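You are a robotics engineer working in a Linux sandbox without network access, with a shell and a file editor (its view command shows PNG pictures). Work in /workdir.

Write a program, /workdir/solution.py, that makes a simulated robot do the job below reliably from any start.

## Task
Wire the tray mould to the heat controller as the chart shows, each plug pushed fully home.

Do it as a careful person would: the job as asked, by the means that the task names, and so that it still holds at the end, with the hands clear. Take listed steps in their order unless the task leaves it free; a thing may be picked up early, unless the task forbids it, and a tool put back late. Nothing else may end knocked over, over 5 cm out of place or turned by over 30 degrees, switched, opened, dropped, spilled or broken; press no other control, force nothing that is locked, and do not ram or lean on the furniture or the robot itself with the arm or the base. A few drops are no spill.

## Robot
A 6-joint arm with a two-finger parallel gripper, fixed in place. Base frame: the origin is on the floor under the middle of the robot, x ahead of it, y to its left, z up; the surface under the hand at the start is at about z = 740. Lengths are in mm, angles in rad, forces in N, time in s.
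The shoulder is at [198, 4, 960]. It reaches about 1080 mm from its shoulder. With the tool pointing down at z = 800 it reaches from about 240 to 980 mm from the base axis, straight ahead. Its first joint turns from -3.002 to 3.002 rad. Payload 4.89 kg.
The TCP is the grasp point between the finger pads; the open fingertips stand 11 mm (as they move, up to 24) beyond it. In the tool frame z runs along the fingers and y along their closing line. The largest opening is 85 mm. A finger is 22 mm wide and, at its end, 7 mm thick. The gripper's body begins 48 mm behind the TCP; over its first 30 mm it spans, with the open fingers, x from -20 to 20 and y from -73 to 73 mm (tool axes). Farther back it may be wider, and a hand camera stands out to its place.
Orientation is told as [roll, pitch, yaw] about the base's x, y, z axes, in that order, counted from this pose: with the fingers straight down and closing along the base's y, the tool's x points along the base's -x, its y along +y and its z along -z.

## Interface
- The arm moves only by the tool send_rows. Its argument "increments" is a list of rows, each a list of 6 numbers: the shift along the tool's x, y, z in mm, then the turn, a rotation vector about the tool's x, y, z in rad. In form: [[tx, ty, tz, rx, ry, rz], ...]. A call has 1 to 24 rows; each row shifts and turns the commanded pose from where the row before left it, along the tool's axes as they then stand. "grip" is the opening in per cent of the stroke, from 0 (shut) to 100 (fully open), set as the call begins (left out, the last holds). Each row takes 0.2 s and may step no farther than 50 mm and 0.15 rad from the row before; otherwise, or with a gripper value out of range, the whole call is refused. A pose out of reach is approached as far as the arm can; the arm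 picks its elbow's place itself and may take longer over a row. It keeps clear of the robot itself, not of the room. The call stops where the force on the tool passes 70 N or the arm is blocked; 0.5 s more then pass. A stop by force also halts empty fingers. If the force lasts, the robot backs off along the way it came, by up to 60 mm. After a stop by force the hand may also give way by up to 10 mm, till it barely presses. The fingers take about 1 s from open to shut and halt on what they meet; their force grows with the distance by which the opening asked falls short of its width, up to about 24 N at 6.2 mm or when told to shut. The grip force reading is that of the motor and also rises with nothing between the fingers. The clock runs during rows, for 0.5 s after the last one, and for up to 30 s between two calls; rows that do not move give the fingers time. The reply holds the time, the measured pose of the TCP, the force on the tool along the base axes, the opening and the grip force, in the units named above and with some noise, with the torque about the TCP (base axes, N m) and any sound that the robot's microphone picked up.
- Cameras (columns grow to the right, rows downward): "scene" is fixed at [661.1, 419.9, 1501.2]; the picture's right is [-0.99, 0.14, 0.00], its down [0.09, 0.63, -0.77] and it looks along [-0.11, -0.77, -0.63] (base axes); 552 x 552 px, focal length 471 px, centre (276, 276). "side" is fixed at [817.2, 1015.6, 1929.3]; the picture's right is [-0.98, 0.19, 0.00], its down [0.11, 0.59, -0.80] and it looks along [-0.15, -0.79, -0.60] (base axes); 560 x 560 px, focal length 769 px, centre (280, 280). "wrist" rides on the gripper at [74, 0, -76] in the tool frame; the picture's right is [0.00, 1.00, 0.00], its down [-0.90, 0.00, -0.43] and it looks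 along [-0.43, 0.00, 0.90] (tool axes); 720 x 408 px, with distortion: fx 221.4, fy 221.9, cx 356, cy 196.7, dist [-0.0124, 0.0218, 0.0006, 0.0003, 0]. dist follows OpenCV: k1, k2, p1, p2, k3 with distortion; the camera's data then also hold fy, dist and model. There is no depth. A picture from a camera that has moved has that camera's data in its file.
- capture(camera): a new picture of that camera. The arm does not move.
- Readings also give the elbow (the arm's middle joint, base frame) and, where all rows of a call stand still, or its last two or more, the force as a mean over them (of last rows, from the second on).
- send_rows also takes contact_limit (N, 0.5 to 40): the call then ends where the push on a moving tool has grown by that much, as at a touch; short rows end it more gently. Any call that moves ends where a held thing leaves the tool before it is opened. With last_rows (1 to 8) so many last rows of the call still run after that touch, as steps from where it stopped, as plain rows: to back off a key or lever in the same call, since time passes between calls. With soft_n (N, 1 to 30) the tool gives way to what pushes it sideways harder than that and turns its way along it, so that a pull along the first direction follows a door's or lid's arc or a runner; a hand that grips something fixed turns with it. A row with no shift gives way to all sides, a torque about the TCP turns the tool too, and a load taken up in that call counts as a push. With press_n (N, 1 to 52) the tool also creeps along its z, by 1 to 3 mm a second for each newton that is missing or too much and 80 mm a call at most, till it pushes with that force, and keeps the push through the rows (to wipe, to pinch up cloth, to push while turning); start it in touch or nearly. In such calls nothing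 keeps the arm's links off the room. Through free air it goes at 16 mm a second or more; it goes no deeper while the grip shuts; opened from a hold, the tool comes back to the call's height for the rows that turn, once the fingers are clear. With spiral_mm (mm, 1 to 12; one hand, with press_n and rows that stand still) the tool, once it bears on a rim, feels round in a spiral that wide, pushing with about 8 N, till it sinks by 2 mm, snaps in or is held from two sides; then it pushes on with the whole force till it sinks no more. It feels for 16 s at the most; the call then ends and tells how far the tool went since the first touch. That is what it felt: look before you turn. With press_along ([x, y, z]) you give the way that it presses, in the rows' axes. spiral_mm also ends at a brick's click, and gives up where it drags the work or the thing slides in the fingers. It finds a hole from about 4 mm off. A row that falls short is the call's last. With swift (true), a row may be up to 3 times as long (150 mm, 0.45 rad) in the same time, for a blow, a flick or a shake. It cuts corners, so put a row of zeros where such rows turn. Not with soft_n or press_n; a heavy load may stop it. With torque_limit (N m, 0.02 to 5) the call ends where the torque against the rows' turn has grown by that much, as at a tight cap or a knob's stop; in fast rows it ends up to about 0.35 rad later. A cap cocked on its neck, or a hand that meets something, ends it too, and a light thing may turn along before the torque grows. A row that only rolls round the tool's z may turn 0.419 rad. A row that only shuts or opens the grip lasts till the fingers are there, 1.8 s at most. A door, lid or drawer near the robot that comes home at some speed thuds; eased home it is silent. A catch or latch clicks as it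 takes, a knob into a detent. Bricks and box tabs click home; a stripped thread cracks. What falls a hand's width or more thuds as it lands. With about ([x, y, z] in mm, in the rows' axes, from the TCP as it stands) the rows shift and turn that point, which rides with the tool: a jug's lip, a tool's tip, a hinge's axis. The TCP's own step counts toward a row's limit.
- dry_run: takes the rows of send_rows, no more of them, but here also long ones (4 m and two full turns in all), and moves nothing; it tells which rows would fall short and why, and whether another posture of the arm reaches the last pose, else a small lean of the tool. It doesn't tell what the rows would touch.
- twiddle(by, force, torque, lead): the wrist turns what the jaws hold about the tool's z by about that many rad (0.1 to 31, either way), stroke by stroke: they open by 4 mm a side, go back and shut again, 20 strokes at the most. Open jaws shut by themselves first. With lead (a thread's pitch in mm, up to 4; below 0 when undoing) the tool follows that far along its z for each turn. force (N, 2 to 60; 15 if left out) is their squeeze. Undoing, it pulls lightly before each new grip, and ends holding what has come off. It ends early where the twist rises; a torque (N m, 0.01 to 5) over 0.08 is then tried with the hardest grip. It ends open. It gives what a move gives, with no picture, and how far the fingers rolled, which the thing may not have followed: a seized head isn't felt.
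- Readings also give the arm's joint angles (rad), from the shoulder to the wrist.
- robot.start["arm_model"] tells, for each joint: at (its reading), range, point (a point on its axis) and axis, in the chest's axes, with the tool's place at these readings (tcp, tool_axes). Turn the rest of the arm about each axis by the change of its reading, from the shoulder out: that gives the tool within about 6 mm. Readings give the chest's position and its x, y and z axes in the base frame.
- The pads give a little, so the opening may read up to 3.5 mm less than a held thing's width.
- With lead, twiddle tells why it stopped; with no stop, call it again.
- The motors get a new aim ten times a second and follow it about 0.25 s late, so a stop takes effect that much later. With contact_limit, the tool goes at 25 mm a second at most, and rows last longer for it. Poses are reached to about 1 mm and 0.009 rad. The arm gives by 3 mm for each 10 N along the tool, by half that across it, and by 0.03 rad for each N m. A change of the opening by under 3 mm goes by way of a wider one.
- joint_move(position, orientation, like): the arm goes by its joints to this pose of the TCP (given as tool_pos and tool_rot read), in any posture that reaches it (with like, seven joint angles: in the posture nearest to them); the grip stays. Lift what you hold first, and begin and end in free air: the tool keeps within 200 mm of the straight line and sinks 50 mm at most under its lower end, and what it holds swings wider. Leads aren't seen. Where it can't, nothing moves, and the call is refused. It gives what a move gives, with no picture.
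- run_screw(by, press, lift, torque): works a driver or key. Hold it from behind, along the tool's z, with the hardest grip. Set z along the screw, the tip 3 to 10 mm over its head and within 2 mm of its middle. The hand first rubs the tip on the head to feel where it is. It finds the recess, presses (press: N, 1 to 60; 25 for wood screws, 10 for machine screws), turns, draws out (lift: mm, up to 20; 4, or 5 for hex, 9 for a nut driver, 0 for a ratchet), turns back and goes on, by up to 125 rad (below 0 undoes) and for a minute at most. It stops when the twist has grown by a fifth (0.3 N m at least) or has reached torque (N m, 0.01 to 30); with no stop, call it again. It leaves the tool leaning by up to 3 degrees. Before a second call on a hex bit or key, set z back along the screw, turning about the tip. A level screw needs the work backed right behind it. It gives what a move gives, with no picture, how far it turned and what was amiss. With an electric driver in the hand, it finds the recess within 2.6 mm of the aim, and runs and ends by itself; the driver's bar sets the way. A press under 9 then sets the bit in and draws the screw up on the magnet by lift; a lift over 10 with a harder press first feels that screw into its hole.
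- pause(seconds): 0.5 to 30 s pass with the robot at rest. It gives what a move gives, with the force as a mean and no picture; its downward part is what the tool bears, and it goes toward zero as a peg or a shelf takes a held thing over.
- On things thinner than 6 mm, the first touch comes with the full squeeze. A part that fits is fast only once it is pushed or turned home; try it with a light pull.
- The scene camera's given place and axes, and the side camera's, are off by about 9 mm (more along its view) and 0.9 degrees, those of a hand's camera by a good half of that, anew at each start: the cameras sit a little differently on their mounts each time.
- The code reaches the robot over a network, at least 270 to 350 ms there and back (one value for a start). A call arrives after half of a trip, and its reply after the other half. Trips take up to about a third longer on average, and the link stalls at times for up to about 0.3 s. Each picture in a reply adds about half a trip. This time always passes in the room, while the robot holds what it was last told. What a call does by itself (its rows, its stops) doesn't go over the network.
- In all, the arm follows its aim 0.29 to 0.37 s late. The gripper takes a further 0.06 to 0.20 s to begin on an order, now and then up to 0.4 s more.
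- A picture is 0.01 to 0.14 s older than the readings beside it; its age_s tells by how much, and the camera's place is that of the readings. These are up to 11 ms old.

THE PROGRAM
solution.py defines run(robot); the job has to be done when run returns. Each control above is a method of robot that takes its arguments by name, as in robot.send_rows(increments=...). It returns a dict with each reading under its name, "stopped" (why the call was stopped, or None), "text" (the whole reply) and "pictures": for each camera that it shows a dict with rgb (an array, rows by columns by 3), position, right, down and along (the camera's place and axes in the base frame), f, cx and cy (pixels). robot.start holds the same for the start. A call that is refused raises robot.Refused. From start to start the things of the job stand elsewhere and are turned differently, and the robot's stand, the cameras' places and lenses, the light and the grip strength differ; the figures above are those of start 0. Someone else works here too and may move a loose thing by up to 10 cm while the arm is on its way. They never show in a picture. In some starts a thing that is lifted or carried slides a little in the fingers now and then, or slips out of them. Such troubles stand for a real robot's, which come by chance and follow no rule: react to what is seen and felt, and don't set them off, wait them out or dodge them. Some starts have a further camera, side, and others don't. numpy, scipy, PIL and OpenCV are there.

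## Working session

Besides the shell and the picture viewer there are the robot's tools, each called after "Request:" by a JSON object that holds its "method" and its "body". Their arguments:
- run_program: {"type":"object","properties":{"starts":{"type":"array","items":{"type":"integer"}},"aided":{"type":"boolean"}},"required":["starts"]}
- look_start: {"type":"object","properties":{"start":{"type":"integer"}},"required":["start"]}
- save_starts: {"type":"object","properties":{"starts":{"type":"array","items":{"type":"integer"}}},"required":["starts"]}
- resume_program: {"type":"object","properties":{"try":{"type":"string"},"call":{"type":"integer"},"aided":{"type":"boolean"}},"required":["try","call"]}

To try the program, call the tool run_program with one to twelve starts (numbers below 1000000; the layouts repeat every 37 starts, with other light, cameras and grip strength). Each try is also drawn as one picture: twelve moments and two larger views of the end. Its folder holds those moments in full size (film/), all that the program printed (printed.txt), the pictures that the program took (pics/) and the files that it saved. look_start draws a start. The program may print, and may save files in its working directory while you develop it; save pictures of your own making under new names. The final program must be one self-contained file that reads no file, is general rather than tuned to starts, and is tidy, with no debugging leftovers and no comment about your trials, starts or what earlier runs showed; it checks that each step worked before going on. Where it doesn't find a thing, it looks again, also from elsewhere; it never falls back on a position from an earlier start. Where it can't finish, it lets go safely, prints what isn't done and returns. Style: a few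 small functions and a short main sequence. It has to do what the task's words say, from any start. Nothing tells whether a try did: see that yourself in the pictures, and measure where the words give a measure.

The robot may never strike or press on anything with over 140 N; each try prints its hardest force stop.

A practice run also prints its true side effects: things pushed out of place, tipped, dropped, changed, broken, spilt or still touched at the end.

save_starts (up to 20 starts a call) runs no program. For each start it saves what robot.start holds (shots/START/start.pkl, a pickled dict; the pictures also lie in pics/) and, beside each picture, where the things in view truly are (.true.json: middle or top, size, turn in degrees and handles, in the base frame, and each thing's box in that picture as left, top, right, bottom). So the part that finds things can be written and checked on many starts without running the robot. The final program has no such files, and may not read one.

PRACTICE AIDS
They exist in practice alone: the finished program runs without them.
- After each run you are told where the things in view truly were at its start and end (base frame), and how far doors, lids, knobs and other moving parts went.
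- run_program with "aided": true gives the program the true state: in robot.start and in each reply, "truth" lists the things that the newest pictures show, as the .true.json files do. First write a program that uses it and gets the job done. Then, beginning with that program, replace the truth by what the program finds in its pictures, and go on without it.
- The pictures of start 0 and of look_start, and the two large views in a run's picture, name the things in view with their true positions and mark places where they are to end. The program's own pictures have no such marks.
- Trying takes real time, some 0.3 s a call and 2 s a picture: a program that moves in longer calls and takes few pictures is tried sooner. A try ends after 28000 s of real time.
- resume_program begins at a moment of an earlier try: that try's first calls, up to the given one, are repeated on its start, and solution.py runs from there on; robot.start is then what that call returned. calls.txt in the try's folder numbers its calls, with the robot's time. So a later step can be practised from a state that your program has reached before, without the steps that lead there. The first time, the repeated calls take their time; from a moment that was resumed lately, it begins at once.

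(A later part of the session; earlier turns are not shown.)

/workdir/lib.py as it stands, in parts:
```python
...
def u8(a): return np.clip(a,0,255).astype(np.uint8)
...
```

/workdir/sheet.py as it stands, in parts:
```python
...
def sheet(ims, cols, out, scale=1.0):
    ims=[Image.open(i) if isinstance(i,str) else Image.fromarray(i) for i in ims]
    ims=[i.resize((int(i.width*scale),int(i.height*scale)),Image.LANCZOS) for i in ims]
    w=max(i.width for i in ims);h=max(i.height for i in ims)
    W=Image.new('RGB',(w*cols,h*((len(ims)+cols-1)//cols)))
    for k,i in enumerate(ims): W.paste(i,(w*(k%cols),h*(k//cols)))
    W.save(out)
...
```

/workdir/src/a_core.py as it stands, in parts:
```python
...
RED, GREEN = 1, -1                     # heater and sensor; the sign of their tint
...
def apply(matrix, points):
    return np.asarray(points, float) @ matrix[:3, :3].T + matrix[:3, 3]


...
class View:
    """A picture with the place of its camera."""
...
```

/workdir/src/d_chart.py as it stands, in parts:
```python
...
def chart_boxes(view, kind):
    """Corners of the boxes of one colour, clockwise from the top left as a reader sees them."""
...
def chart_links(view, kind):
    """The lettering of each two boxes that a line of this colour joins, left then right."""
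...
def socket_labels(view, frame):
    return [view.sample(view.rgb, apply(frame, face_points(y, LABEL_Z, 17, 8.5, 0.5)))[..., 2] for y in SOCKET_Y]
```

```bash
cd /workdir && cat src/c_panels.py src/d_chart.py src/e_plugs.py lib.py sheet.py t8.py t3.py t6.py
```

```text
# ---------------------------------------------------------------- the socket panels

def spot_panels(view, centre=(0.0, 0.0), span=1150, cell=6.0):
    """Rough frames of both panels from their rows of red and green labels, and a score."""
    steps = np.arange(-span, span, cell)
    flat = grid(steps, steps, LABEL_Z)
    best = (0.0, None)
    for yaw in np.radians(np.arange(-180, 180, 3)):
        frame = pose([*centre, BENCH_Z + SOCKET_HEIGHT], turn(yaw))
        beyond = max(apply(inverse(frame), view.pose[:3, 3])[0], inverse(frame)[0, 3] + 350)
        points = flat[steps > beyond]
        if len(points) < 2:
            continue
        strip = cv2.blur(view.sample(view.tint, apply(frame, points)), (int(30 / cell) | 1, 1))
        maps = []
        for kinds in (MOULD_KINDS, CONTROLLER_KINDS):
            labels = [np.clip(kind * np.roll(strip, -int(np.floor(y / cell)), 1), -0.1, 0.12)
                      for kind, y in zip(kinds, SOCKET_Y)]
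            maps.append(np.min(labels, 0) + np.mean(labels, 0))
        near = (int(60 / cell) | 1, int(120 / cell) | 1)
        beside = np.roll(ndimage.maximum_filter(maps[1], near), int(310 / cell), 1)
        both = np.minimum(maps[0], beside) + 0.25 * (maps[0] + beside)
        at = np.unravel_index(np.argmax(both), both.shape)
        if both[at] > best[0]:
            close = np.abs(points - points[at] - [0, -310, 0]).max(-1) < 70
            other = np.unravel_index(np.argmax(np.where(close, maps[1], -1)), both.shape)
            best = (both[at], [frame @ pose(points[i] * [1, 1, 0] - [0, cell / 2, 0]) for i in (at, other)])
    return best


def face_points(y, z, half_width, half_height, cell):
    """A patch of a panel's face as it is seen from the front."""
    across, down = (cell * np.arange(-round(h / cell), round(h / cell) + 1) for h in (half_width, half_height))
    return grid(0, y - across, z - down).transpose(1, 0, 2)


def label_pattern(points, kinds):
    rows = np.abs(points[..., 2] - LABEL_Z) < LABEL_SIZE[1] / 2
    return sum(kind * (np.abs(points[..., 1] - y) < LABEL_SIZE[0] / 2) for kind, y in zip(kinds, SOCKET_Y)) * rows


def ring_pattern(points, kind):
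    radius, holes = (5.5, [0.0]) if kind == RED else (3.3, [-5.6, 5.6])
    return sum(np.exp(-((np.hypot(points[..., 1] - y, points[..., 2]) - radius) / 1.0) ** 2) for y in holes)


def find_labels(view, frame, kinds, reach):
    """The labels in a view, as pairs of a point on the panel and its pixel."""
    strip = view.sample(view.chroma, apply(frame, face_points(0, LABEL_Z, 136 + reach, 14 + reach, 1)))
    score, (down, right) = match(strip, label_pattern(face_points(0, LABEL_Z, 136, 14, 1), kinds))
    found = []
    for y in (SOCKET_Y[1:] + SOCKET_Y[:-1]) / 2 if score > 0.4 else []:
        patch = view.sample(view.chroma, apply(frame, face_points(y - right, LABEL_Z - down, 46 + 14, 14 + 10, 1)))
        score, (dz, dy) = match(patch, label_pattern(face_points(y, LABEL_Z, 46, 14, 1), kinds))
        if score > 0.55:
            found.append(([0, y, LABEL_Z], view.project(apply(frame, [0, y - right - dy, LABEL_Z - down - dz]))))
    return found


def find_rings(view, frame, kinds, reach, cell=0.25):
    """The rims of the sockets in a view, as pairs of a point on the panel and its pixel."""
    found = []
    for y, kind in zip(SOCKET_Y, kinds):
        ends = view.project(apply(frame, [[0, y, 0], [0, y + 1, 0], [0, y, 1]]))
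        if np.linalg.svd(ends[1:] - ends[0])[1].min() < 0.6:
            continue
        patch = view.sample(view.rgb, apply(frame, face_points(y, 0, 11 + reach, 8 + reach, cell))).max(-1)
        ridges = cv2.morphologyEx(patch, cv2.MORPH_TOPHAT, cv2.getStructuringElement(cv2.MORPH_ELLIPSE, (17, 17)))
        score, (dz, dy) = match(ridges, ring_pattern(face_points(0, 0, 11, 8, cell), kind))
        if score > 0.6:
            found.append(([0, y, 0], view.project(apply(frame, [0, y - dy * cell, -dz * cell]))))
    return found


def adjust(views, frames, finder, reach, noise, mount_play=1.0):
    """Fits both panels and the camera's mount to what the views show.

    Returns the frames, the mount's correction and the number of good sightings on each panel."""
    sightings = []
    for view, (index, kinds) in itertools.product(views, enumerate((MOULD_KINDS, CONTROLLER_KINDS))):
        found = finder(view, frames[index], kinds, reach)
        if found:
            sightings.append((view, index, *map(np.array, zip(*found))))

    def unpack(x):
        return [pose([*x[i:i + 2], x[12]], turn(x[i + 2])) for i in (6, 9)], nudge(x[:6])

    def misses(x):
        panels, correction = unpack(x)
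        return [view.project(apply(panels[index], points), view.given @ correction) - pixels
                for view, index, points, pixels in sightings]

    guess = np.r_[np.zeros(6), frames[0][:2, 3], heading(frames[0]), frames[1][:2, 3], heading(frames[1]),
                  BENCH_Z + SOCKET_HEIGHT]
    spread = np.r_[np.array([6, 6, 12, 0.015, 0.015, 0.015]) * mount_play, [100, 100, 0.2] * 2, 10 * mount_play]
    fit = least_squares(lambda x: np.concatenate([*(m.ravel() / noise for m in misses(x)), (x - guess) / spread]),
                        guess, x_scale=spread, loss="soft_l1").x
    good = [0, 0]
    for (_, index, _, _), miss in zip(sightings, misses(fit)):
        good[index] += int((np.linalg.norm(miss, axis=1) < 3 * noise).sum())
    for view in views:
        view.pose = view.given @ nudge(fit[:6])
    adjust.dbg = sightings, misses(fit), fit #DBG
    return *unpack(fit), good


# ---------------------------------------------------------------- the chart

def chart_boxes(view, kind):
    """Corners of the boxes of one colour, clockwise from the top left as a reader sees them."""
    mask = np.uint8(kind * view.tint > 0.07)
    mask = cv2.morphologyEx(mask, cv2.MORPH_CLOSE, np.ones((3, 3), np.uint8))
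    mask = cv2.morphologyEx(np.uint8(ndimage.binary_fill_holes(mask)), cv2.MORPH_OPEN, np.ones((5, 5), np.uint8))
    upright = -np.sign(view.pose[2, 1])
    boxes = []
    for contour in cv2.findContours(mask, cv2.RETR_EXTERNAL, cv2.CHAIN_APPROX_NONE)[0]:
        hull, area = cv2.convexHull(contour), cv2.contourArea(contour)
        if area < 120 or len(hull) < 4:
            continue
        corners = cv2.approxPolyN(np.float32(hull), 4).reshape(-1, 2)
        if len(corners) == 4 and area > 0.8 * cv2.contourArea(corners):
            corners = corners if cv2.contourArea(corners, True) > 0 else corners[::-1]
            sides = np.roll(corners, -1, 0) - corners
            boxes.append(np.roll(corners, -np.argmax(upright * sides[:, 0]), 0))
    return boxes


def chart_links(view, kind):
    """The lettering of each two boxes that a line of this colour joins, left then right."""
    lines = cv2.dilate(kind * view.tint, np.ones((3, 3), np.uint8))
    flat = np.float32([[12, 12], [108, 12], [108, 54], [12, 54]])
    links = []
    for left, right in itertools.permutations(chart_boxes(view, kind), 2):
        start, end, width = left[1:3].mean(0), right[[0, 3]].mean(0), left[1] - left[0]
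        line = ndimage.map_coordinates(lines, np.linspace(start, end, 40).T[::-1], order=1)
        if (end - start) @ width > width @ width and np.mean(line > 0.04) > 0.9:
            links.append([cv2.warpPerspective(view.rgb[..., 2], cv2.getPerspectiveTransform(box, flat), (120, 66))
                          for box in (left, right)])
    return links


def likeness(box, label):
    """How well a socket's label matches the lettering in a box of the chart."""
    label = cv2.GaussianBlur(label, (0, 0), 1.2)
    return max(cv2.matchTemplate(box, cv2.resize(label, None, fx=wide, fy=high), cv2.TM_CCOEFF_NORMED).max()
               for wide in np.arange(0.8, 1.45, 0.05) for high in np.arange(0.9, 1.45, 0.075))


def read_chart(view, labels):
    """For each socket of the mould the controller's socket, or None if the chart isn't legible."""
    wiring = {}
    for kind in (RED, GREEN):
        links, ends = chart_links(view, kind), []
        if len(links) != MOULD_KINDS.count(kind):
            return None
        for side, kinds in enumerate((MOULD_KINDS, CONTROLLER_KINDS)):
            sockets = np.flatnonzero(np.array(kinds) == kind)
            scores = np.array([[likeness(link[side], labels[side][i]) for i in sockets] for link in links])
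            best, margin = assign(-scores)
            note('chart', kind, side, scores[np.arange(3), best], margin) #DBG
            if margin < 0.08 or scores[np.arange(len(best)), best].min() < 0.6:
                return None
            ends.append(sockets[best].tolist())
        wiring.update(zip(*ends))
    return wiring


def assign(costs):
    """The cheapest choice of a different column for each row, and its lead over the next best."""
    rows, columns = costs.shape
    ranked = sorted((costs[range(rows), choice].sum(), choice) for choice in itertools.permutations(range(columns), rows))
    return list(ranked[0][1]), ranked[1][0] - ranked[0][0] if len(ranked) > 1 else np.inf


def socket_labels(view, frame):
    return [view.sample(view.rgb, apply(frame, face_points(y, LABEL_Z, 17, 8.5, 0.5)))[..., 2] for y in SOCKET_Y]


# ---------------------------------------------------------------- plugs and leads

@dataclass(eq=False)
class Plug:
    kind: int
    frame: np.ndarray
    half: np.ndarray                   # half of its length, width and height as it lies
    score: float = 0.0


BOX_EDGES = np.array([c for c in itertools.product((-1.0, 0.0, 1.0), repeat=3) if c.count(0) == 1])


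def outline(half, eye, count):
    """Points on the outline of a plug's body seen from the eye, and their outward normals."""
    inner = half - PLUG_ROUNDING
    middles, axes = BOX_EDGES * inner, BOX_EDGES == 0
    normals = np.cross(axes, middles - eye)
    normals *= (np.sign((normals * middles).sum(1)) / np.linalg.norm(normals, axis=1))[:, None]
    seen = (normals * middles >= 0).all(1)
    points = middles + PLUG_ROUNDING * normals + np.linspace(-0.9, 0.9, count)[:, None, None] * axes * inner
    points, normals = points[:, seen].reshape(-1, 3), np.tile(normals[seen], (count, 1))
    beside_boot = (normals[:, 0] > -0.2) | (np.abs(points[:, 1]) > 5)
    return points[beside_boot], normals[beside_boot]


def fit_plug(view, plug, spread, reaches=(5, 3, 2)):
    """Fits the plug's outline to its edges in the view, each of its six freedoms within about spread.

    The score of the result is the share of the outline that was found."""
    change, spread = np.zeros(6), np.asarray(spread, float)
    for reach in reaches:
        frame = plug.frame @ nudge(change)
        eye = apply(inverse(frame), view.pose[:3, 3])
        pixel = np.linalg.norm(eye) / view.focal[0]
        points, normals = outline(plug.half, eye, 9)
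        offsets = np.linspace(-1, 1, 41) * (reach + 2 * pixel)
        lines = apply(frame, points[:, None] + offsets[:, None] * normals[:, None])
        chroma = np.maximum(plug.kind * view.sample(view.chroma, lines), 0)
        width = pixel / (offsets[1] - offsets[0])
        fall = -ndimage.gaussian_filter1d(chroma, 0.6 * width, order=1, mode="nearest")
        beyond = ndimage.shift(chroma, (0, -2 * width), order=1, mode="nearest")
        strongest = np.argmax(fall * (beyond < 0.6 * chroma), 1)
        weights = np.maximum(fall, 0) ** 2 * (np.abs(offsets - offsets[strongest, None]) < 1.5 * pixel)
        found = (weights @ offsets) / (weights.sum(1) + 1e-9)
        clear = (fall[np.arange(len(fall)), strongest] * width > 2.5) & (strongest > 0) & (strongest < 40)
        jacobian = np.c_[normals, np.cross(points, normals)]
        step, noise = np.zeros(6), 0.6 * pixel
        for tolerance in (reach, reach / 2, 2 * noise, 2 * noise):
            trust = clear / (1 + ((found - jacobian @ step) / tolerance) ** 2) ** 2 / noise ** 2
            step = np.linalg.solve(jacobian.T * trust @ jacobian + np.diag(spread ** -2),
                                   jacobian.T @ (trust * found) - change / spread ** 2)
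        change += step
    share = np.mean(clear & (np.abs(found - jacobian @ step) < 0.4 + pixel))
    return Plug(plug.kind, plug.frame @ nudge(change), plug.half, share)


def plug_scores(view, colour, half, frame, shifts):
    """How much the view looks like a plug at this frame, for each shift of it."""
    points, normals = outline(half, apply(inverse(frame), view.pose[:3, 3]), 4)
    parts = [np.r_[points - 2 * normals, grid([-9, 0, 9], 0, half[2])], points + 2.5 * normals,
             grid([-24.5, -22], 0, 2), grid([-31, -35], 0, 0), grid([24, 28], [-3, 3], 2),
             grid([-45, -22, 0, 22, 45], [-28, 28], -half[2])]
    places = apply(frame, np.concatenate(parts)) + shifts[:, None]
    cuts = np.cumsum([len(part) for part in parts])[:-1]
    body, around, boot, lead, pins, _ = (part.mean(1) for part in np.split(view.sample(colour, places), cuts, 1))
    light = np.split(view.sample(view.light, places), cuts, 1)
    dark = np.clip(1.5 - 2 * light[2].mean(1) / (np.percentile(light[5], 75, axis=1) + 1), 0, 1)
    return 1.3 * body - 0.8 * around + 0.3 * dark * (1 - 0.5 * boot) + 0.15 * lead - 0.15 * pins - 0.75


def find_plugs(view, area, depth, width, kinds=(RED, GREEN)):
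    """The plugs that lie on the bench within these ranges of x and y of the frame area."""
    guesses = []
    for kind in kinds:
        colour, flat = view.colour(kind), PLUG_HALF[kind]
        places = apply(area, grid(np.arange(*depth, 2.0), np.arange(*width, 2.0), flat[2]))
        blobs, count = ndimage.label(cv2.blur(view.sample(colour, places), (7, 7)) > 0.82)
        for blob in range(1, count + 1):
            middles = places[blobs == blob]
            middles = middles[::len(middles) // 500 + 1]
            shifts = middles - middles.mean(0)
            for half, yaw in itertools.product({tuple(flat), tuple(flat[[0, 2, 1]])}, np.arange(0, 6.28, 0.2)):
                frame = pose(middles.mean(0) + UP * (half[2] - flat[2]), turn(yaw))
                scores = plug_scores(view, colour, np.array(half), frame, shifts) - 0.05 * (half[2] > half[1])
                guesses += [Plug(kind, pose(shifts[i]) @ frame, np.array(half), scores[i])
                            for i in np.flatnonzero(scores > 0.5)]
    plugs = []
    for guess in sorted(guesses, key=lambda plug: -plug.score):
        core = apply(guess.frame, grid([-0.7, 0, 0.7], [-0.5, 0.5], 0) * guess.half).reshape(-1, 3)
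        if not any((np.abs(apply(inverse(plug.frame), core)) < plug.half)[:, :2].all(1).any()
                   for plug in plugs if plug.kind == guess.kind):
            plugs.append(guess)
    return plugs


import glob,pickle,json,time,sys,os
for _f in sorted(glob.glob('/workdir/src/*.py')): exec(compile(open(_f).read(),_f,'exec'))
from sheet import sheet
np.set_printoptions(precision=2,suppress=True,linewidth=170)
def start(s): return pickle.load(open(f'/workdir/shots/{s}/start.pkl','rb'))
def u8(a): return np.clip(a,0,255).astype(np.uint8)
note=print
def draw(view,plugs,k=2,im=None,txt=True):
    if im is None: im=cv2.resize(u8(view.rgb*150/np.percentile(view.rgb,70)),None,fx=k,fy=k,interpolation=cv2.INTER_CUBIC)
    px=lambda P:(view.project(P)+.5)*k-.5
    for p in plugs:
        pts,_=outline(p.half,apply(inverse(p.frame),view.pose[:3,3]),9)
        for q in px(apply(p.frame,pts)): cv2.circle(im,tuple(np.int32(q.round())),0,(0,0,255),1)
        a,b=np.int32(px(apply(p.frame,[[0,0,0],[30,0,0]])).round());cv2.line(im,tuple(a),tuple(b),(255,255,0),1)
        if txt: cv2.putText(im,'%.2f'%p.score+('E' if p.half[2]>p.half[1] else ''),tuple(b+[4,4]),0,.4,(0,0,0))
    return im
import sys
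from PIL import Image
def sheet(ims, cols, out, scale=1.0):
    ims=[Image.open(i) if isinstance(i,str) else Image.fromarray(i) for i in ims]
    ims=[i.resize((int(i.width*scale),int(i.height*scale)),Image.LANCZOS) for i in ims]
    w=max(i.width for i in ims);h=max(i.height for i in ims)
    W=Image.new('RGB',(w*cols,h*((len(ims)+cols-1)//cols)))
    for k,i in enumerate(ims): W.paste(i,(w*(k%cols),h*(k//cols)))
    W.save(out)
if __name__=='__main__':
    sheet(sys.argv[4:],int(sys.argv[2]),sys.argv[1],float(sys.argv[3]))
from lib import *
fr,cor=pickle.load(open('cal.pkl','rb'))[0]
_,log4=pickle.load(open('runs/004_start0/log.pkl','rb'))
labels=[socket_labels(View(log4[k]['pic'],cor),fr[i]) for i,k in((0,7),(1,15))]
log=pickle.load(open('runs/006_start0/log.pkl','rb'))
for e in log:
    if e['tag']=='chart': print(read_chart(View(e['pic'],cor),labels))
import lib,collections
lib.note=lambda *a:None
c=collections.Counter()
for s in range(37):
    for k in ('scene','side'): c[str((w:=read_chart(View(start(s)['pictures'][k]),labels)) and sorted(w.items()))]+=1
print(c)
ims=[]
B = pose((fr[0][:3, 3] + fr[1][:3, 3]) / 2 - 42 * UP, fr[0][:3, :3])
for e in [e for e in log if e['tag'] in('over','close')][1:4:2]:
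    v=View(e['pic'],cor);t=time.time()
    P=find_plugs(v,B,(-400,-5),(-600,600));print(time.time()-t,len(P))
    ims.append(draw(v,P)[:520])
    for p in P:
        q=fit_plug(v,p,[5,5,.3,.01,.01,.3])
        T=[x for x in e['truth'] if 'plug' in x['name']];c=apply(q.frame,[1.2,0,0]);x=min(T,key=lambda x:np.linalg.norm(x['centre']-c))
        if e['tag']=='close':print(round(p.score,2),round(q.score,2),c-x['centre'],round(np.degrees(wrap(heading(q.frame)-np.radians(x['yaw']+90))),1))
sheet(ims,1,'v/a.png')
from lib import *
for s in range(37):
    d=start(s);o=[]
    t=time.time()
    for k,c in d['pictures'].items():
        sc,fr=spot_panels(View(c))
        o.append('%s %.2f %4d %4d %4d|%4d %4d'%(k[:2],sc,*fr[0][:2,3],np.degrees(heading(fr[0])),*(inverse(fr[0])@fr[1])[:2,3]))
    print(s,'   '.join(o),'%.1f'%(time.time()-t))
from lib import *
ims=[];cal={}
for s in (0,1,7,31):
    fr,log=pickle.load(open(f'runs/004_start{s}/log.pkl','rb'))
    V=[View(e['pic']) for e in log]
    for vs,finder,reach,noise,play in [(V[:1],find_labels,50,1.5,.01),(V,find_labels,30,1.5,1),(V,find_labels,8,1.5,1),(V,find_rings,4,.3,1),(V,find_rings,2,.3,1)]:
        fr,cor,good=adjust(vs,fr,finder,reach,noise,play)
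        S,m,fit=adjust.dbg;m=np.concatenate(m)
        print(s,good,len(m),'rms %.2f'%np.sqrt((m**2).mean()),fit*([1]*3+[1000]*3+[1,1,57.296]*2+[1]))
    cal[s]=(fr,cor)
    if s==1:
        for i,k in ((0,7),(1,15)):
            ims.append(u8(V[k].sample(apply(fr[i],face_points(0,0,150,50,.2)))*(1+i)))
        ims.append(u8(128+400*tint(V[15].sample(apply(fr[i],face_points(0,0,150,50,.2))))))
pickle.dump(cal,open('cal.pkl','wb'))
sheet(ims,1,'v/a.png')
```

```bash
cd /workdir && cat solution.py | tail -n 120; ls runs; ls runs/006_start0 runs/006_start0/pics; ls v
```

```text
def find_labels(view, frame, kinds, reach):
    """The labels in a view, as pairs of a point on the panel and its pixel."""
    score, (down, right) = match(tint(view.sample(apply(frame, face_points(0, LABEL_Z, 130 + reach, 14 + reach, 1)))),
                                 label_pattern(face_points(0, LABEL_Z, 130, 14, 1), kinds))
    found = []
    for y in (SOCKET_Y[1:] + SOCKET_Y[:-1]) / 2 if score > 0.4 else []:
        patch = view.sample(apply(frame, face_points(y - right, LABEL_Z - down, 46 + 14, 14 + 10, 1)))
        score, (dz, dy) = match(tint(patch), label_pattern(face_points(y, LABEL_Z, 46, 14, 1), kinds))
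        if score > 0.55:
            found.append(([0, y, LABEL_Z], view.project(apply(frame, [0, y - right - dy, LABEL_Z - down - dz]))))
    return found


def find_rings(view, frame, kinds, reach, cell=0.25):
    """The rims of the sockets in a view, as pairs of a point on the panel and its pixel."""
    found = []
    for y, kind in zip(SOCKET_Y, kinds):
        ends = view.project(apply(frame, [[0, y, 0], [0, y + 1, 0], [0, y, 1]]))
        if np.linalg.svd(ends[1:] - ends[0])[1].min() < 0.6:
            continue
        patch = view.sample(apply(frame, face_points(y, 0, 11 + reach, 8 + reach, cell))).max(-1)
        ridges = cv2.morphologyEx(patch, cv2.MORPH_TOPHAT, cv2.getStructuringElement(cv2.MORPH_ELLIPSE, (17, 17)))
        score, (dz, dy) = match(ridges, ring_pattern(face_points(0, 0, 11, 8, cell), kind))
        if score > 0.6:
            found.append(([0, y, 0], view.project(apply(frame, [0, y - dy * cell, -dz * cell]))))
    return found


def adjust(views, frames, finder, reach, noise, mount_play=1.0):
    """Fits both panels and the camera's mount to what the views show.

    Returns the frames, the mount's correction and the number of good sightings on each panel."""
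    sightings = []
    for view, (index, kinds) in itertools.product(views, enumerate((MOULD_KINDS, CONTROLLER_KINDS))):
        found = finder(view, frames[index], kinds, reach)
        if found:
            sightings.append((view, index, *map(np.array, zip(*found))))

    def unpack(x):
        return [pose([*x[i:i + 2], x[12]], turn(x[i + 2])) for i in (6, 9)], nudge(x[:6])

    def misses(x):
        panels, correction = unpack(x)
        return [view.project(apply(panels[index], points), view.given @ correction) - pixels
                for view, index, points, pixels in sightings]

    guess = np.r_[np.zeros(6), frames[0][:2, 3], heading(frames[0]), frames[1][:2, 3], heading(frames[1]),
                  BENCH_Z + SOCKET_HEIGHT]
    spread = np.r_[np.array([6, 6, 12, 0.015, 0.015, 0.015]) * mount_play, [100, 100, 0.2] * 2, 10 * mount_play]
    fit = least_squares(lambda x: np.concatenate([*(m.ravel() / noise for m in misses(x)), (x - guess) / spread]),
                        guess, x_scale=spread, loss="soft_l1").x
    good = [0, 0]
    for (_, index, _, _), miss in zip(sightings, misses(fit)):
        good[index] += int((np.linalg.norm(miss, axis=1) < 3 * noise).sum())
    for view in views:
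        view.pose = view.given @ nudge(fit[:6])
    adjust.dbg = sightings, misses(fit), fit #DBG
    return *unpack(fit), good


import pickle, time
np.set_printoptions(precision=1,suppress=True,linewidth=170)
def run(robot):
    arm = Arm(robot)
    out = open('out.txt', 'w')
    def say(*a): print(*a, file=out, flush=True)
    F = [pose([701.5, -303.25, 782.02], turn(np.radians(-44.96))), pose([486.38, -518.1, 782.02], turn(np.radians(-45.05)))]
    log = []
    def v(T): return np.r_[T[:3,3],1000*Rotation.from_matrix(T[:3,:3]).as_rotvec()]
    def snap(tag, c='wrist'):
        r = robot.capture(camera=c)
        log.append(dict(tag=tag, r=arm.reading, pic=r['pictures'][c], truth=r.get('truth')))
        pickle.dump(log, open('log.pkl', 'wb'))
    def extra():
        return [l for l in arm.reading['text'].split('\n') if l.split(':')[0] not in ('mean force','grasp_force','tool_pos','tool_rot','force','wrist_torque','joint angles','elbow','chest position','chest axes',"joints allow a turn about the tool's z of")], arm.reading['stopped']
    def settle(T, n=2):
        for i in range(n):
            arm.move(pose(0.7 * (T @ pose([0,0,20]) - arm.pose @ pose([0,0,20]))[:3, 3]) @ arm.aim, rest=1)
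    B = pose((F[0][:3, 3] + F[1][:3, 3]) / 2 - 42 * UP, F[0][:3, :3])
    arm.move(B @ hand([-150, 0, 300]), rest=2); snap('over')
    for c, y, w, h, S, lean, low in [((651, -62), 45, 25, 13, F[0] @ pose([0, SOCKET_Y[5], 0]), 0.2, 5.5), ((610, -23), 47, 18, 18, F[0] @ pose([0, SOCKET_Y[4], 0]), 0.0, 5.5)]:
        P = pose([*c, 740 + h / 2], turn(np.radians(y))) @ pose([-1.2, 0, 0])
        G = hand([-1, 0, -h / 2 + low + 11 * np.sin(lean)], 0, lean) @ pose([0, 0, -23.5])
        arm.move(pose(UP * 100) @ P @ G, P @ hand([50, 0, 80]), opening=w + 8, rest=3); snap('close')
        arm.move(pose(UP * 25) @ P @ G, rest=2)
        settle(pose(UP * 25) @ P @ G); snap('above')
        arm.move(pose(-UP * 25) @ arm.aim, step=10, rest=2)
        arm.move(opening=0, rest=3); say('shut', arm.reading['force'], extra()); snap('shut')
        G2 = inverse(P) @ arm.pose; say(v(inverse(G) @ G2)); G[[0, 2], 3] = G2[[0, 2], 3]
        arm.move(pose(UP * 60) @ arm.aim, step=20)
        arm.move(S @ pose([-90, 0, 30]) @ G, S @ pose([-50, 0, 0]) @ G, step=25)
        fw = S[:3, 0]
        def state(tag): say(tag, v(inverse(S) @ arm.pose @ inverse(G)) + [17, 0, 0, 0, 0, 0], S[:3, :3].T @ arm.reading['force'], extra())
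        for dy, dz in [(1.5, 0), (-2.5, 0), (0, 1.5), (0, -1.5), (0, 2.5), (0, -2.5)]:
            T = S @ pose([-17 - 13 - 4, dy, dz]) @ G
            arm.move(T, rest=2); settle(T); state('before'); snap('before')
            arm.move(pose(fw * 10.0) @ arm.aim, step=1.5, rest=2); state('  pushed')
            arm.move(pose(-fw * 10.0) @ arm.aim, step=3)
        T = S @ pose([-17 - 13 - 2, 1, 3.5]) @ G
        arm.move(T, rest=2); settle(T); state('before')
        arm.send([np.zeros(6)] * 3, press_n=22, spiral_mm=6, press_along=(arm.aim[:3, :3].T @ fw).tolist()); state('spiral'); snap('in')
        say({k: x for k, x in arm.reading.items() if k not in ('text', 'truth', 'pictures')})
        arm.move(rest=3); state('rest')
        for i in range(6):
            arm.move(pose(-fw * 1.5) @ arm.aim, rest=3); state('  back')
        arm.move(opening=w + 8, rest=3); snap('open')
        arm.move(arm.aim @ pose([0, 0, -60]), step=20, rest=2); snap('up')
        arm.aim = arm.pose
    arm.move(B @ hand([-150, 0, 300]), rest=2, opening=85); snap('over')
    for c, h in [((648, -221), 18), ((779, -181), 13)]:
        T = hand([*c, 740 + h + 24 + 10], heading(B), 0.15)
        arm.move(pose(UP * 80) @ T, T, opening=0, rest=2)
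        def state(tag): say(tag, v(inverse(T) @ arm.pose), B[:3, :3].T @ arm.reading['force'], extra())
        arm.move(pose(-UP * 16) @ arm.aim, step=1.5, contact_limit=2); state('touch')
        arm.move(rest=3); state('rest'); snap('press')
        arm.move(pose(-B[:3, 0] * 40) @ arm.aim, step=4, press_n=4); state('drag'); snap('drag')
        arm.move(pose(UP * 60) @ arm.aim, step=15, rest=2); state('up'); snap('after')
    arm.move(B @ hand([-150, 0, 300]), rest=2, opening=85); snap('over')
    for x, z, lean in [(-60, 200, 1.0), (0, 230, 1.2)]:
        arm.move(B @ hand([x, 150, z], 0, lean), rest=2); snap('chart')
003_start0
004_start0
004_start1
004_start31
004_start7
005_start0
006_start0
runs/006_start0:
calls.txt
film
film.png
log.pkl
out.txt
pics
printed.txt
solution.py

runs/006_start0/pics:
000_scene.json
000_scene.png
000_side.json
000_side.png
000_wrist.json
000_wrist.png
002_wrist.json
002_wrist.png
005_wrist.json
005_wrist.png
009_wrist.json
009_wrist.png
013_wrist.json
013_wrist.png
021_wrist.json
021_wrist.png
029_wrist.json
029_wrist.png
036_wrist.json
036_wrist.png
044_wrist.json
044_wrist.png
051_wrist.json
051_wrist.png
059_wrist.json
059_wrist.png
068_wrist.json
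068_wrist.png
079_wrist.json
079_wrist.png
082_wrist.json
082_wrist.png
084_wrist.json
084_wrist.png
089_wrist.json
089_wrist.png
093_wrist.json
093_wrist.png
100_wrist.json
100_wrist.png
107_wrist.json
107_wrist.png
114_wrist.json
114_wrist.png
121_wrist.json
121_wrist.png
128_wrist.json
128_wrist.png
135_wrist.json
135_wrist.png
144_wrist.json
144_wrist.png
154_wrist.json
154_wrist.png
156_wrist.json
156_wrist.png
158_wrist.json
158_wrist.png
163_wrist.json
163_wrist.png
165_wrist.json
165_wrist.png
167_wrist.json
167_wrist.png
172_wrist.json
172_wrist.png
174_wrist.json
174_wrist.png
176_wrist.json
176_wrist.png
179_wrist.json
179_wrist.png
181_wrist.json
181_wrist.png
183_wrist.json
183_wrist.png
a.png
b.png
m0.png
m12.png
m24.png
m36.png
```

View /workdir/start0/pics/000_scene.png

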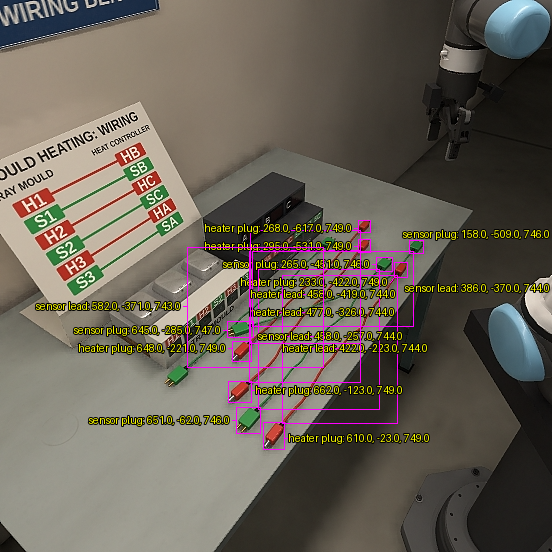

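```bash
cd /workdir && python sheet.py v/a.png 1 1.6 runs/006_start0/pics/002_wrist.png runs/006_start0/pics/158_wrist.png runs/006_start0/pics/183_wrist.png && python t3.py
```

```text
0 sc 0.34  692 -337  -45|   6 -311   wr 0.15  679 -307  -45|   6 -276   si 0.26  692 -277  -45|   0 -287 1.2
1 sc 0.19  743 -362  -45|   6 -306   wr 0.28  738 -341  -45|   0 -299   si 0.27  730 -341  -45|   0 -287 1.2
2 sc 0.25  854  341    0|  -6 -324   wr 0.24  806  329    0|   6 -306   si 0.20  812  311    0|   0 -312 1.3
3 sc 0.29  751 -345  -45|   0 -294   wr 0.27  755 -316  -45|   0 -287   si 0.33  781 -341  -45|   5 -306 1.2
4 sc 0.23  802 -413  -45|   0 -305   wr 0.09  782 -407  -42|  -6 -299   si 0.35  815 -426  -45|   0 -294 1.3
5 sc 0.20  832 -316  -45|   0 -294   wr 0.27  832 -299  -45|   6 -294   si 0.22  857 -307  -45|   0 -305 1.2
6 sc 0.26  832 -443  -45|   0 -312   wr 0.17  806 -409  -45|   0 -306   si 0.20  794 -422  -45|   0 -288 1.4
7 sc 0.28  311  768   45|   0 -306   wr 0.08  318  761   42|  12 -288   si 0.29  282  772   45|   0 -305 1.3
8 sc 0.28  358  806   45|   0 -299   wr 0.11  329  803   48| -24 -294   si 0.25  320  828   45|   5 -306 1.3
9 sc 0.27  755 -350  -45|   6 -288   wr 0.08  762 -381  -48|  -6 -288   si 0.32  768 -379  -45|   0 -311 1.3
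10 sc 0.28  887 -294  -45|   0 -306   wr 0.32  849 -307  -45|   0 -317   si 0.18  840 -307  -45|   0 -300 1.3
11 sc 0.24  844 -218  -45|   0 -312   wr 0.18  849 -231  -45|   6 -306   si 0.25  832 -239  -45|   0 -306 1.3
12 sc 0.32  840 -443  -45|   6 -299   wr 0.29  857 -443  -45|   6 -294   si 0.33  844 -447  -45|   0 -306 1.3
13 sc 0.36  748 -330  -48|  12 -312   wr 0.30  721 -341  -45|   0 -306   si 0.25  721 -324  -45|   0 -288 1.2
14 sc 0.26  812  275    0|  -6 -300   wr 0.12  812  281    0|  -6 -294   si 0.33  818  281    0|   0 -294 1.3
15 sc 0.25  844 -328  -45|  -6 -324   wr 0.34  811 -345  -45|  -5 -323   si 0.26  794 -337  -45|  -6 -293 1.3
16 sc 0.26  760 -396  -45|  -5 -294   wr 0.28  760 -371  -45|   0 -305   si 0.33  768 -396  -45|   0 -306 1.4
17 sc 0.24  760 -430  -45|   0 -311   wr 0.18  760 -439  -45|   6 -306   si 0.35  772 -443  -45|   6 -312 1.3
18 sc 0.25  781 -231  -45|   0 -306   wr 0.33  836 -235  -45|   0 -294   si 0.27  836 -226  -45|   0 -306 1.4
19 sc 0.28  683 -311  -45|   6 -293   wr 0.32  700 -303  -45|   0 -312   si 0.22  704 -273  -45|  -6 -288 1.5
20 sc 0.22  688 -299  -45|  -6 -294   wr 0.29  700 -294  -45|   0 -312   si 0.28  692 -311  -45|   0 -312 1.5
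21 sc 0.28  798 -417  -45|   0 -294   wr 0.27  811 -405  -45|   0 -312   si 0.24  785 -405  -45|   0 -288 1.5
22 sc 0.30  806 -273  -45|   0 -324   wr 0.33  806 -265  -45|   0 -318   si 0.24  789 -290  -45|   0 -311 1.5
23 sc 0.26  798 -392  -45|   0 -288   wr 0.11  811 -422  -45|  -6 -288   si 0.20  811 -413  -45|   0 -311 1.5
24 sc 0.24  743 -396  -45|   6 -312   wr 0.11  730 -417  -45|  -6 -276   si 0.22  743 -405  -45|   0 -318 1.4
25 sc 0.27  755 -358  -45|   6 -299   wr 0.19  726 -345  -45|   0 -294   si 0.29  764 -324  -45|   0 -300 1.3
26 sc 0.24  675 -362  -45|   0 -300   wr 0.19  709 -379  -45|  -6 -318   si 0.22  692 -362  -45|  -6 -300 1.3
27 sc 0.30  857 -341  -45|   6 -299   wr 0.14  885 -346  -42| -18 -300   si 0.25  883 -333  -45|  -6 -281 1.4
28 sc 0.29  853 -371  -45|   0 -299   wr 0.31  832 -375  -45|   6 -294   si 0.26  832 -383  -45|   0 -311 1.3
29 sc 0.33  777 -345  -45|   6 -324   wr 0.31  772 -307  -45|   0 -312   si 0.28  781 -299  -45|   0 -293 1.8
30 sc 0.21  802 -430  -45|   0 -312   wr 0.16  802 -413  -45|  -6 -293   si 0.08  768 -342  -66|   0 -324 1.4
31 sc 0.29  866 -409  -45|   0 -293   wr 0.32  887 -413  -45|  -6 -317   si 0.32  874 -400  -45|   0 -300 1.4
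32 sc 0.31  798 -333  -45|   0 -294   wr 0.29  815 -341  -45|   6 -311   si 0.28  802 -345  -45|   5 -300 1.6
33 sc 0.32  782 -242  -48|  12 -300   wr 0.25  772 -222  -45|   0 -318   si 0.29  760 -269  -45|   6 -317 1.5
34 sc 0.21  768 -439  -45|  -6 -312   wr 0.13  772 -451  -45| -12 -288   si 0.30  768 -439  -45|   0 -294 1.8
35 sc 0.28  760 -303  -45|  -6 -282   wr 0.36  772 -307  -45|   6 -306   si 0.31  772 -307  -45|   0 -288 1.8
36 sc 0.24  857 -417  -45|   0 -306   wr 0.08  734 -117   48| -24 -305   si 0.24  883 -417  -45|   0 -294 1.6
```

View /workdir/v/a.png

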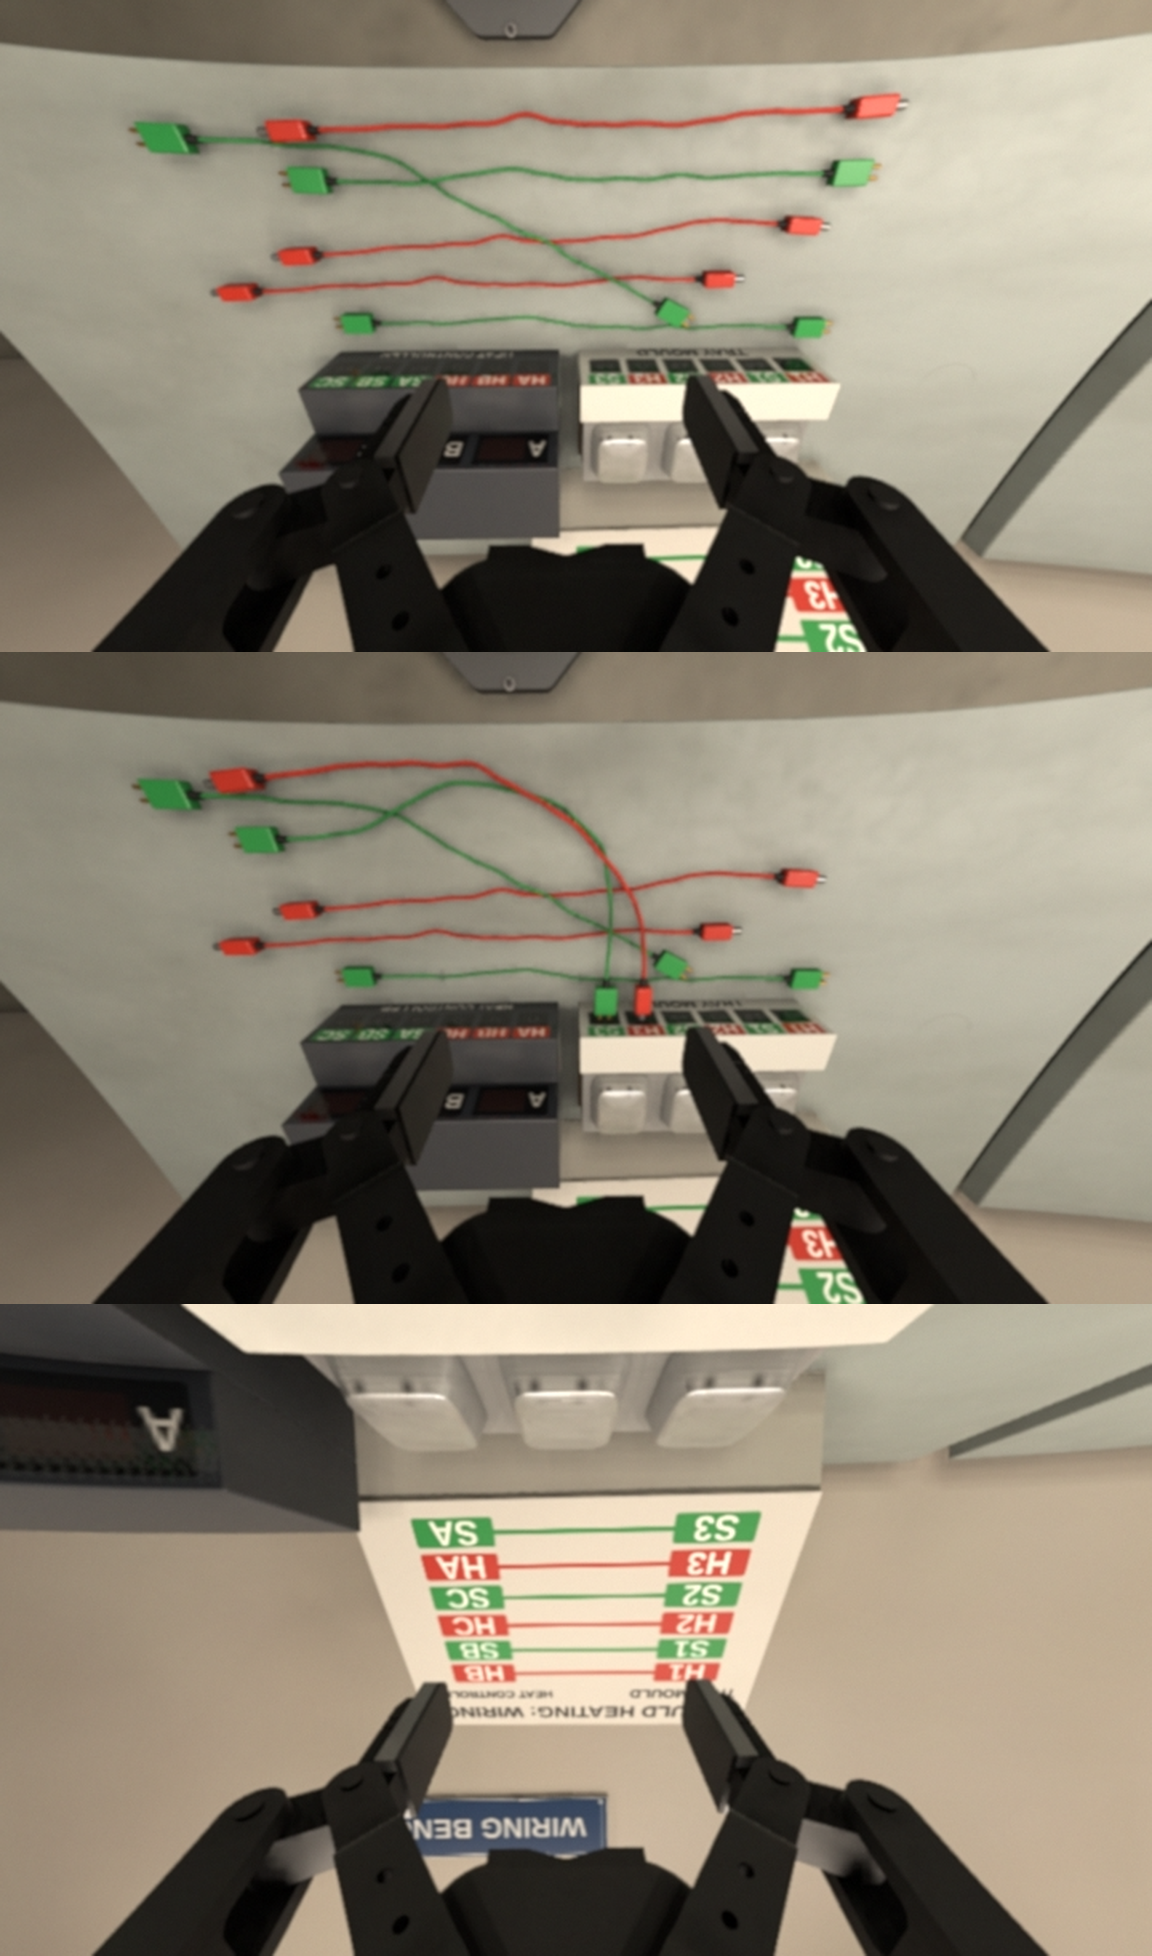

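```bash
cd /workdir && python - <<'E'
import re
s=open('src/e_plugs.py').read()
s=s.replace("""    places = apply(frame, np.concatenate(parts)) + shifts[:, None]
""","""    parts = [part.reshape(-1, 3) for part in parts]
    places = apply(frame, np.concatenate(parts)) + shifts[:, None]
""")
open('src/e_plugs.py','w').write(s)
s=open('t6.py').read()
s=s[:s.index("    if s==1:")]+"pickle.dump(cal,open('cal.pkl','wb'))\n"
open('t6.py','w').write(s)
E
python t6.py
cat > t9.py <<'E'
from lib import *
fr,cor=pickle.load(open('cal.pkl','rb'))[0]
_,log4=pickle.load(open('runs/004_start0/log.pkl','rb'))
labels=[socket_labels(View(log4[k]['pic'],cor),fr[i]) for i,k in((0,7),(1,15))]
log=pickle.load(open('runs/006_start0/log.pkl','rb'))
v=View([e for e in log if e['tag']=='chart'][-1]['pic'],cor)
ims=[]
for kind in (RED,GREEN):
    print([b.round().tolist() for b in chart_boxes(v,kind)])
    for l in chart_links(v,kind): ims+=[u8(x) for x in l]
ims+=[u8(x) for l in labels for x in l]
sheet(ims,6,'v/a.png',1.5)
E
python t9.py
```

```text
0 [5, 4] 10 rms 3.96 [  -0.      0.     -0.01   -0.01    0.      0.    689.84 -311.96  -47.06  491.75 -518.58  -42.64  781.99]
0 [40, 44] 92 rms 2.65 [   1.29    1.47  -16.98    5.7    -0.24   13.11  701.13 -304.33  -44.76  486.97 -518.88  -45.18  782.57]
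0 [54, 53] 111 rms 2.77 [   1.19    0.62  -18.23    5.78    1.26   13.32  701.62 -303.48  -44.92  486.71 -518.44  -45.07  781.75]
0 [33, 39] 72 rms 0.18 [   1.05    0.48  -18.04    5.68    1.9    13.86  701.51 -303.26  -44.96  486.39 -518.11  -45.04  782.04]
0 [33, 39] 72 rms 0.17 [   1.06    0.48  -18.04    5.72    1.88   13.85  701.51 -303.26  -44.96  486.39 -518.11  -45.04  782.04]
1 [5, 4] 10 rms 2.77 [  -0.     -0.      0.      0.     -0.     -0.    735.63 -336.47  -44.67  515.   -554.83  -45.23  782.  ]
1 [56, 53] 109 rms 0.49 [   3.66    0.99    7.9    -2.63   -3.14   -5.41  736.39 -338.6   -44.93  521.45 -553.4   -45.08  781.86]
1 [56, 54] 110 rms 0.30 [   3.86    0.84    7.88   -2.58   -4.     -5.62  736.26 -338.45  -44.93  521.3  -553.32  -45.14  781.79]
1 [47, 47] 94 rms 0.18 [   3.97    0.93    8.11   -1.43   -4.96   -6.14  735.98 -338.17  -44.96  520.93 -553.15  -45.    782.16]
1 [47, 47] 94 rms 0.18 [   3.97    0.93    8.11   -1.42   -4.97   -6.15  735.97 -338.17  -44.96  520.92 -553.14  -45.    782.17]
7 [5, 5] 10 rms 0.26 [ -0.     0.    -0.    -0.     0.     0.   308.06 768.75  44.64 521.58 554.68  45.27 782.  ]
7 [53, 49] 103 rms 1.47 [  3.51  -0.88  -2.3    0.04   2.05  -0.93 303.65 771.74  44.98 518.64 556.78  44.97 781.86]
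7 [53, 51] 105 rms 1.41 [  3.56  -0.88  -2.39   0.05   2.15  -0.97 303.61 771.81  44.97 518.6  556.87  44.95 781.83]
7 [41, 44] 85 rms 0.18 [  3.55  -0.63  -2.25   1.11   1.71  -1.37 303.44 771.55  45.02 518.44 556.6   45.01 782.32]
7 [41, 44] 85 rms 0.18 [  3.54  -0.63  -2.25   1.05   1.73  -1.36 303.45 771.54  45.01 518.44 556.6   45.02 782.33]
31 [5, 5] 10 rms 0.94 [  -0.     -0.      0.01    0.     -0.     -0.    885.18 -409.31  -44.15  660.88 -627.18  -46.33  782.01]
31 [56, 50] 108 rms 0.99 [   2.56   -2.7     6.9    -5.73   -4.97   -8.28  878.88 -409.48  -44.92  663.66 -624.34  -45.06  782.02]
31 [56, 54] 111 rms 1.09 [   2.62   -2.97    7.33   -5.34   -5.34   -8.68  878.4  -409.36  -44.95  663.49 -624.23  -45.09  781.79]
31 [49, 49] 98 rms 0.14 [   2.66   -2.75    7.54   -3.49   -5.67   -9.04  878.15 -409.06  -44.97  663.18 -624.01  -44.98  782.14]
31 [48, 49] 97 rms 0.14 [   2.66   -2.73    7.54   -3.4    -5.64   -9.04  878.16 -409.06  -44.98  663.19 -624.01  -44.98  782.14]
[[[325.0, 237.0], [302.0, 235.0], [302.0, 226.0], [320.0, 226.0]], [[317.0, 207.0], [276.0, 207.0], [272.0, 195.0], [317.0, 194.0]], [[455.0, 206.0], [427.0, 205.0], [433.0, 193.0], [458.0, 193.0]], [[427.0, 206.0], [412.0, 206.0], [412.0, 193.0], [427.0, 193.0]], [[312.0, 172.0], [294.0, 172.0], [291.0, 156.0], [312.0, 156.0]], [[430.0, 170.0], [418.0, 170.0], [418.0, 154.0], [430.0, 154.0]], [[464.0, 170.0], [429.0, 170.0], [441.0, 153.0], [470.0, 153.0]]]
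[[[320.0, 222.0], [279.0, 222.0], [279.0, 211.0], [320.0, 211.0]], [[423.0, 221.0], [410.0, 221.0], [410.0, 210.0], [423.0, 210.0]], [[452.0, 221.0], [427.0, 221.0], [427.0, 210.0], [452.0, 208.0]], [[318.0, 190.0], [272.0, 191.0], [268.0, 177.0], [312.0, 176.0]], [[309.0, 152.0], [261.0, 152.0], [256.0, 134.0], [309.0, 132.0]], [[459.0, 148.0], [448.0, 130.0], [476.0, 130.0], [470.0, 148.0]]]
```

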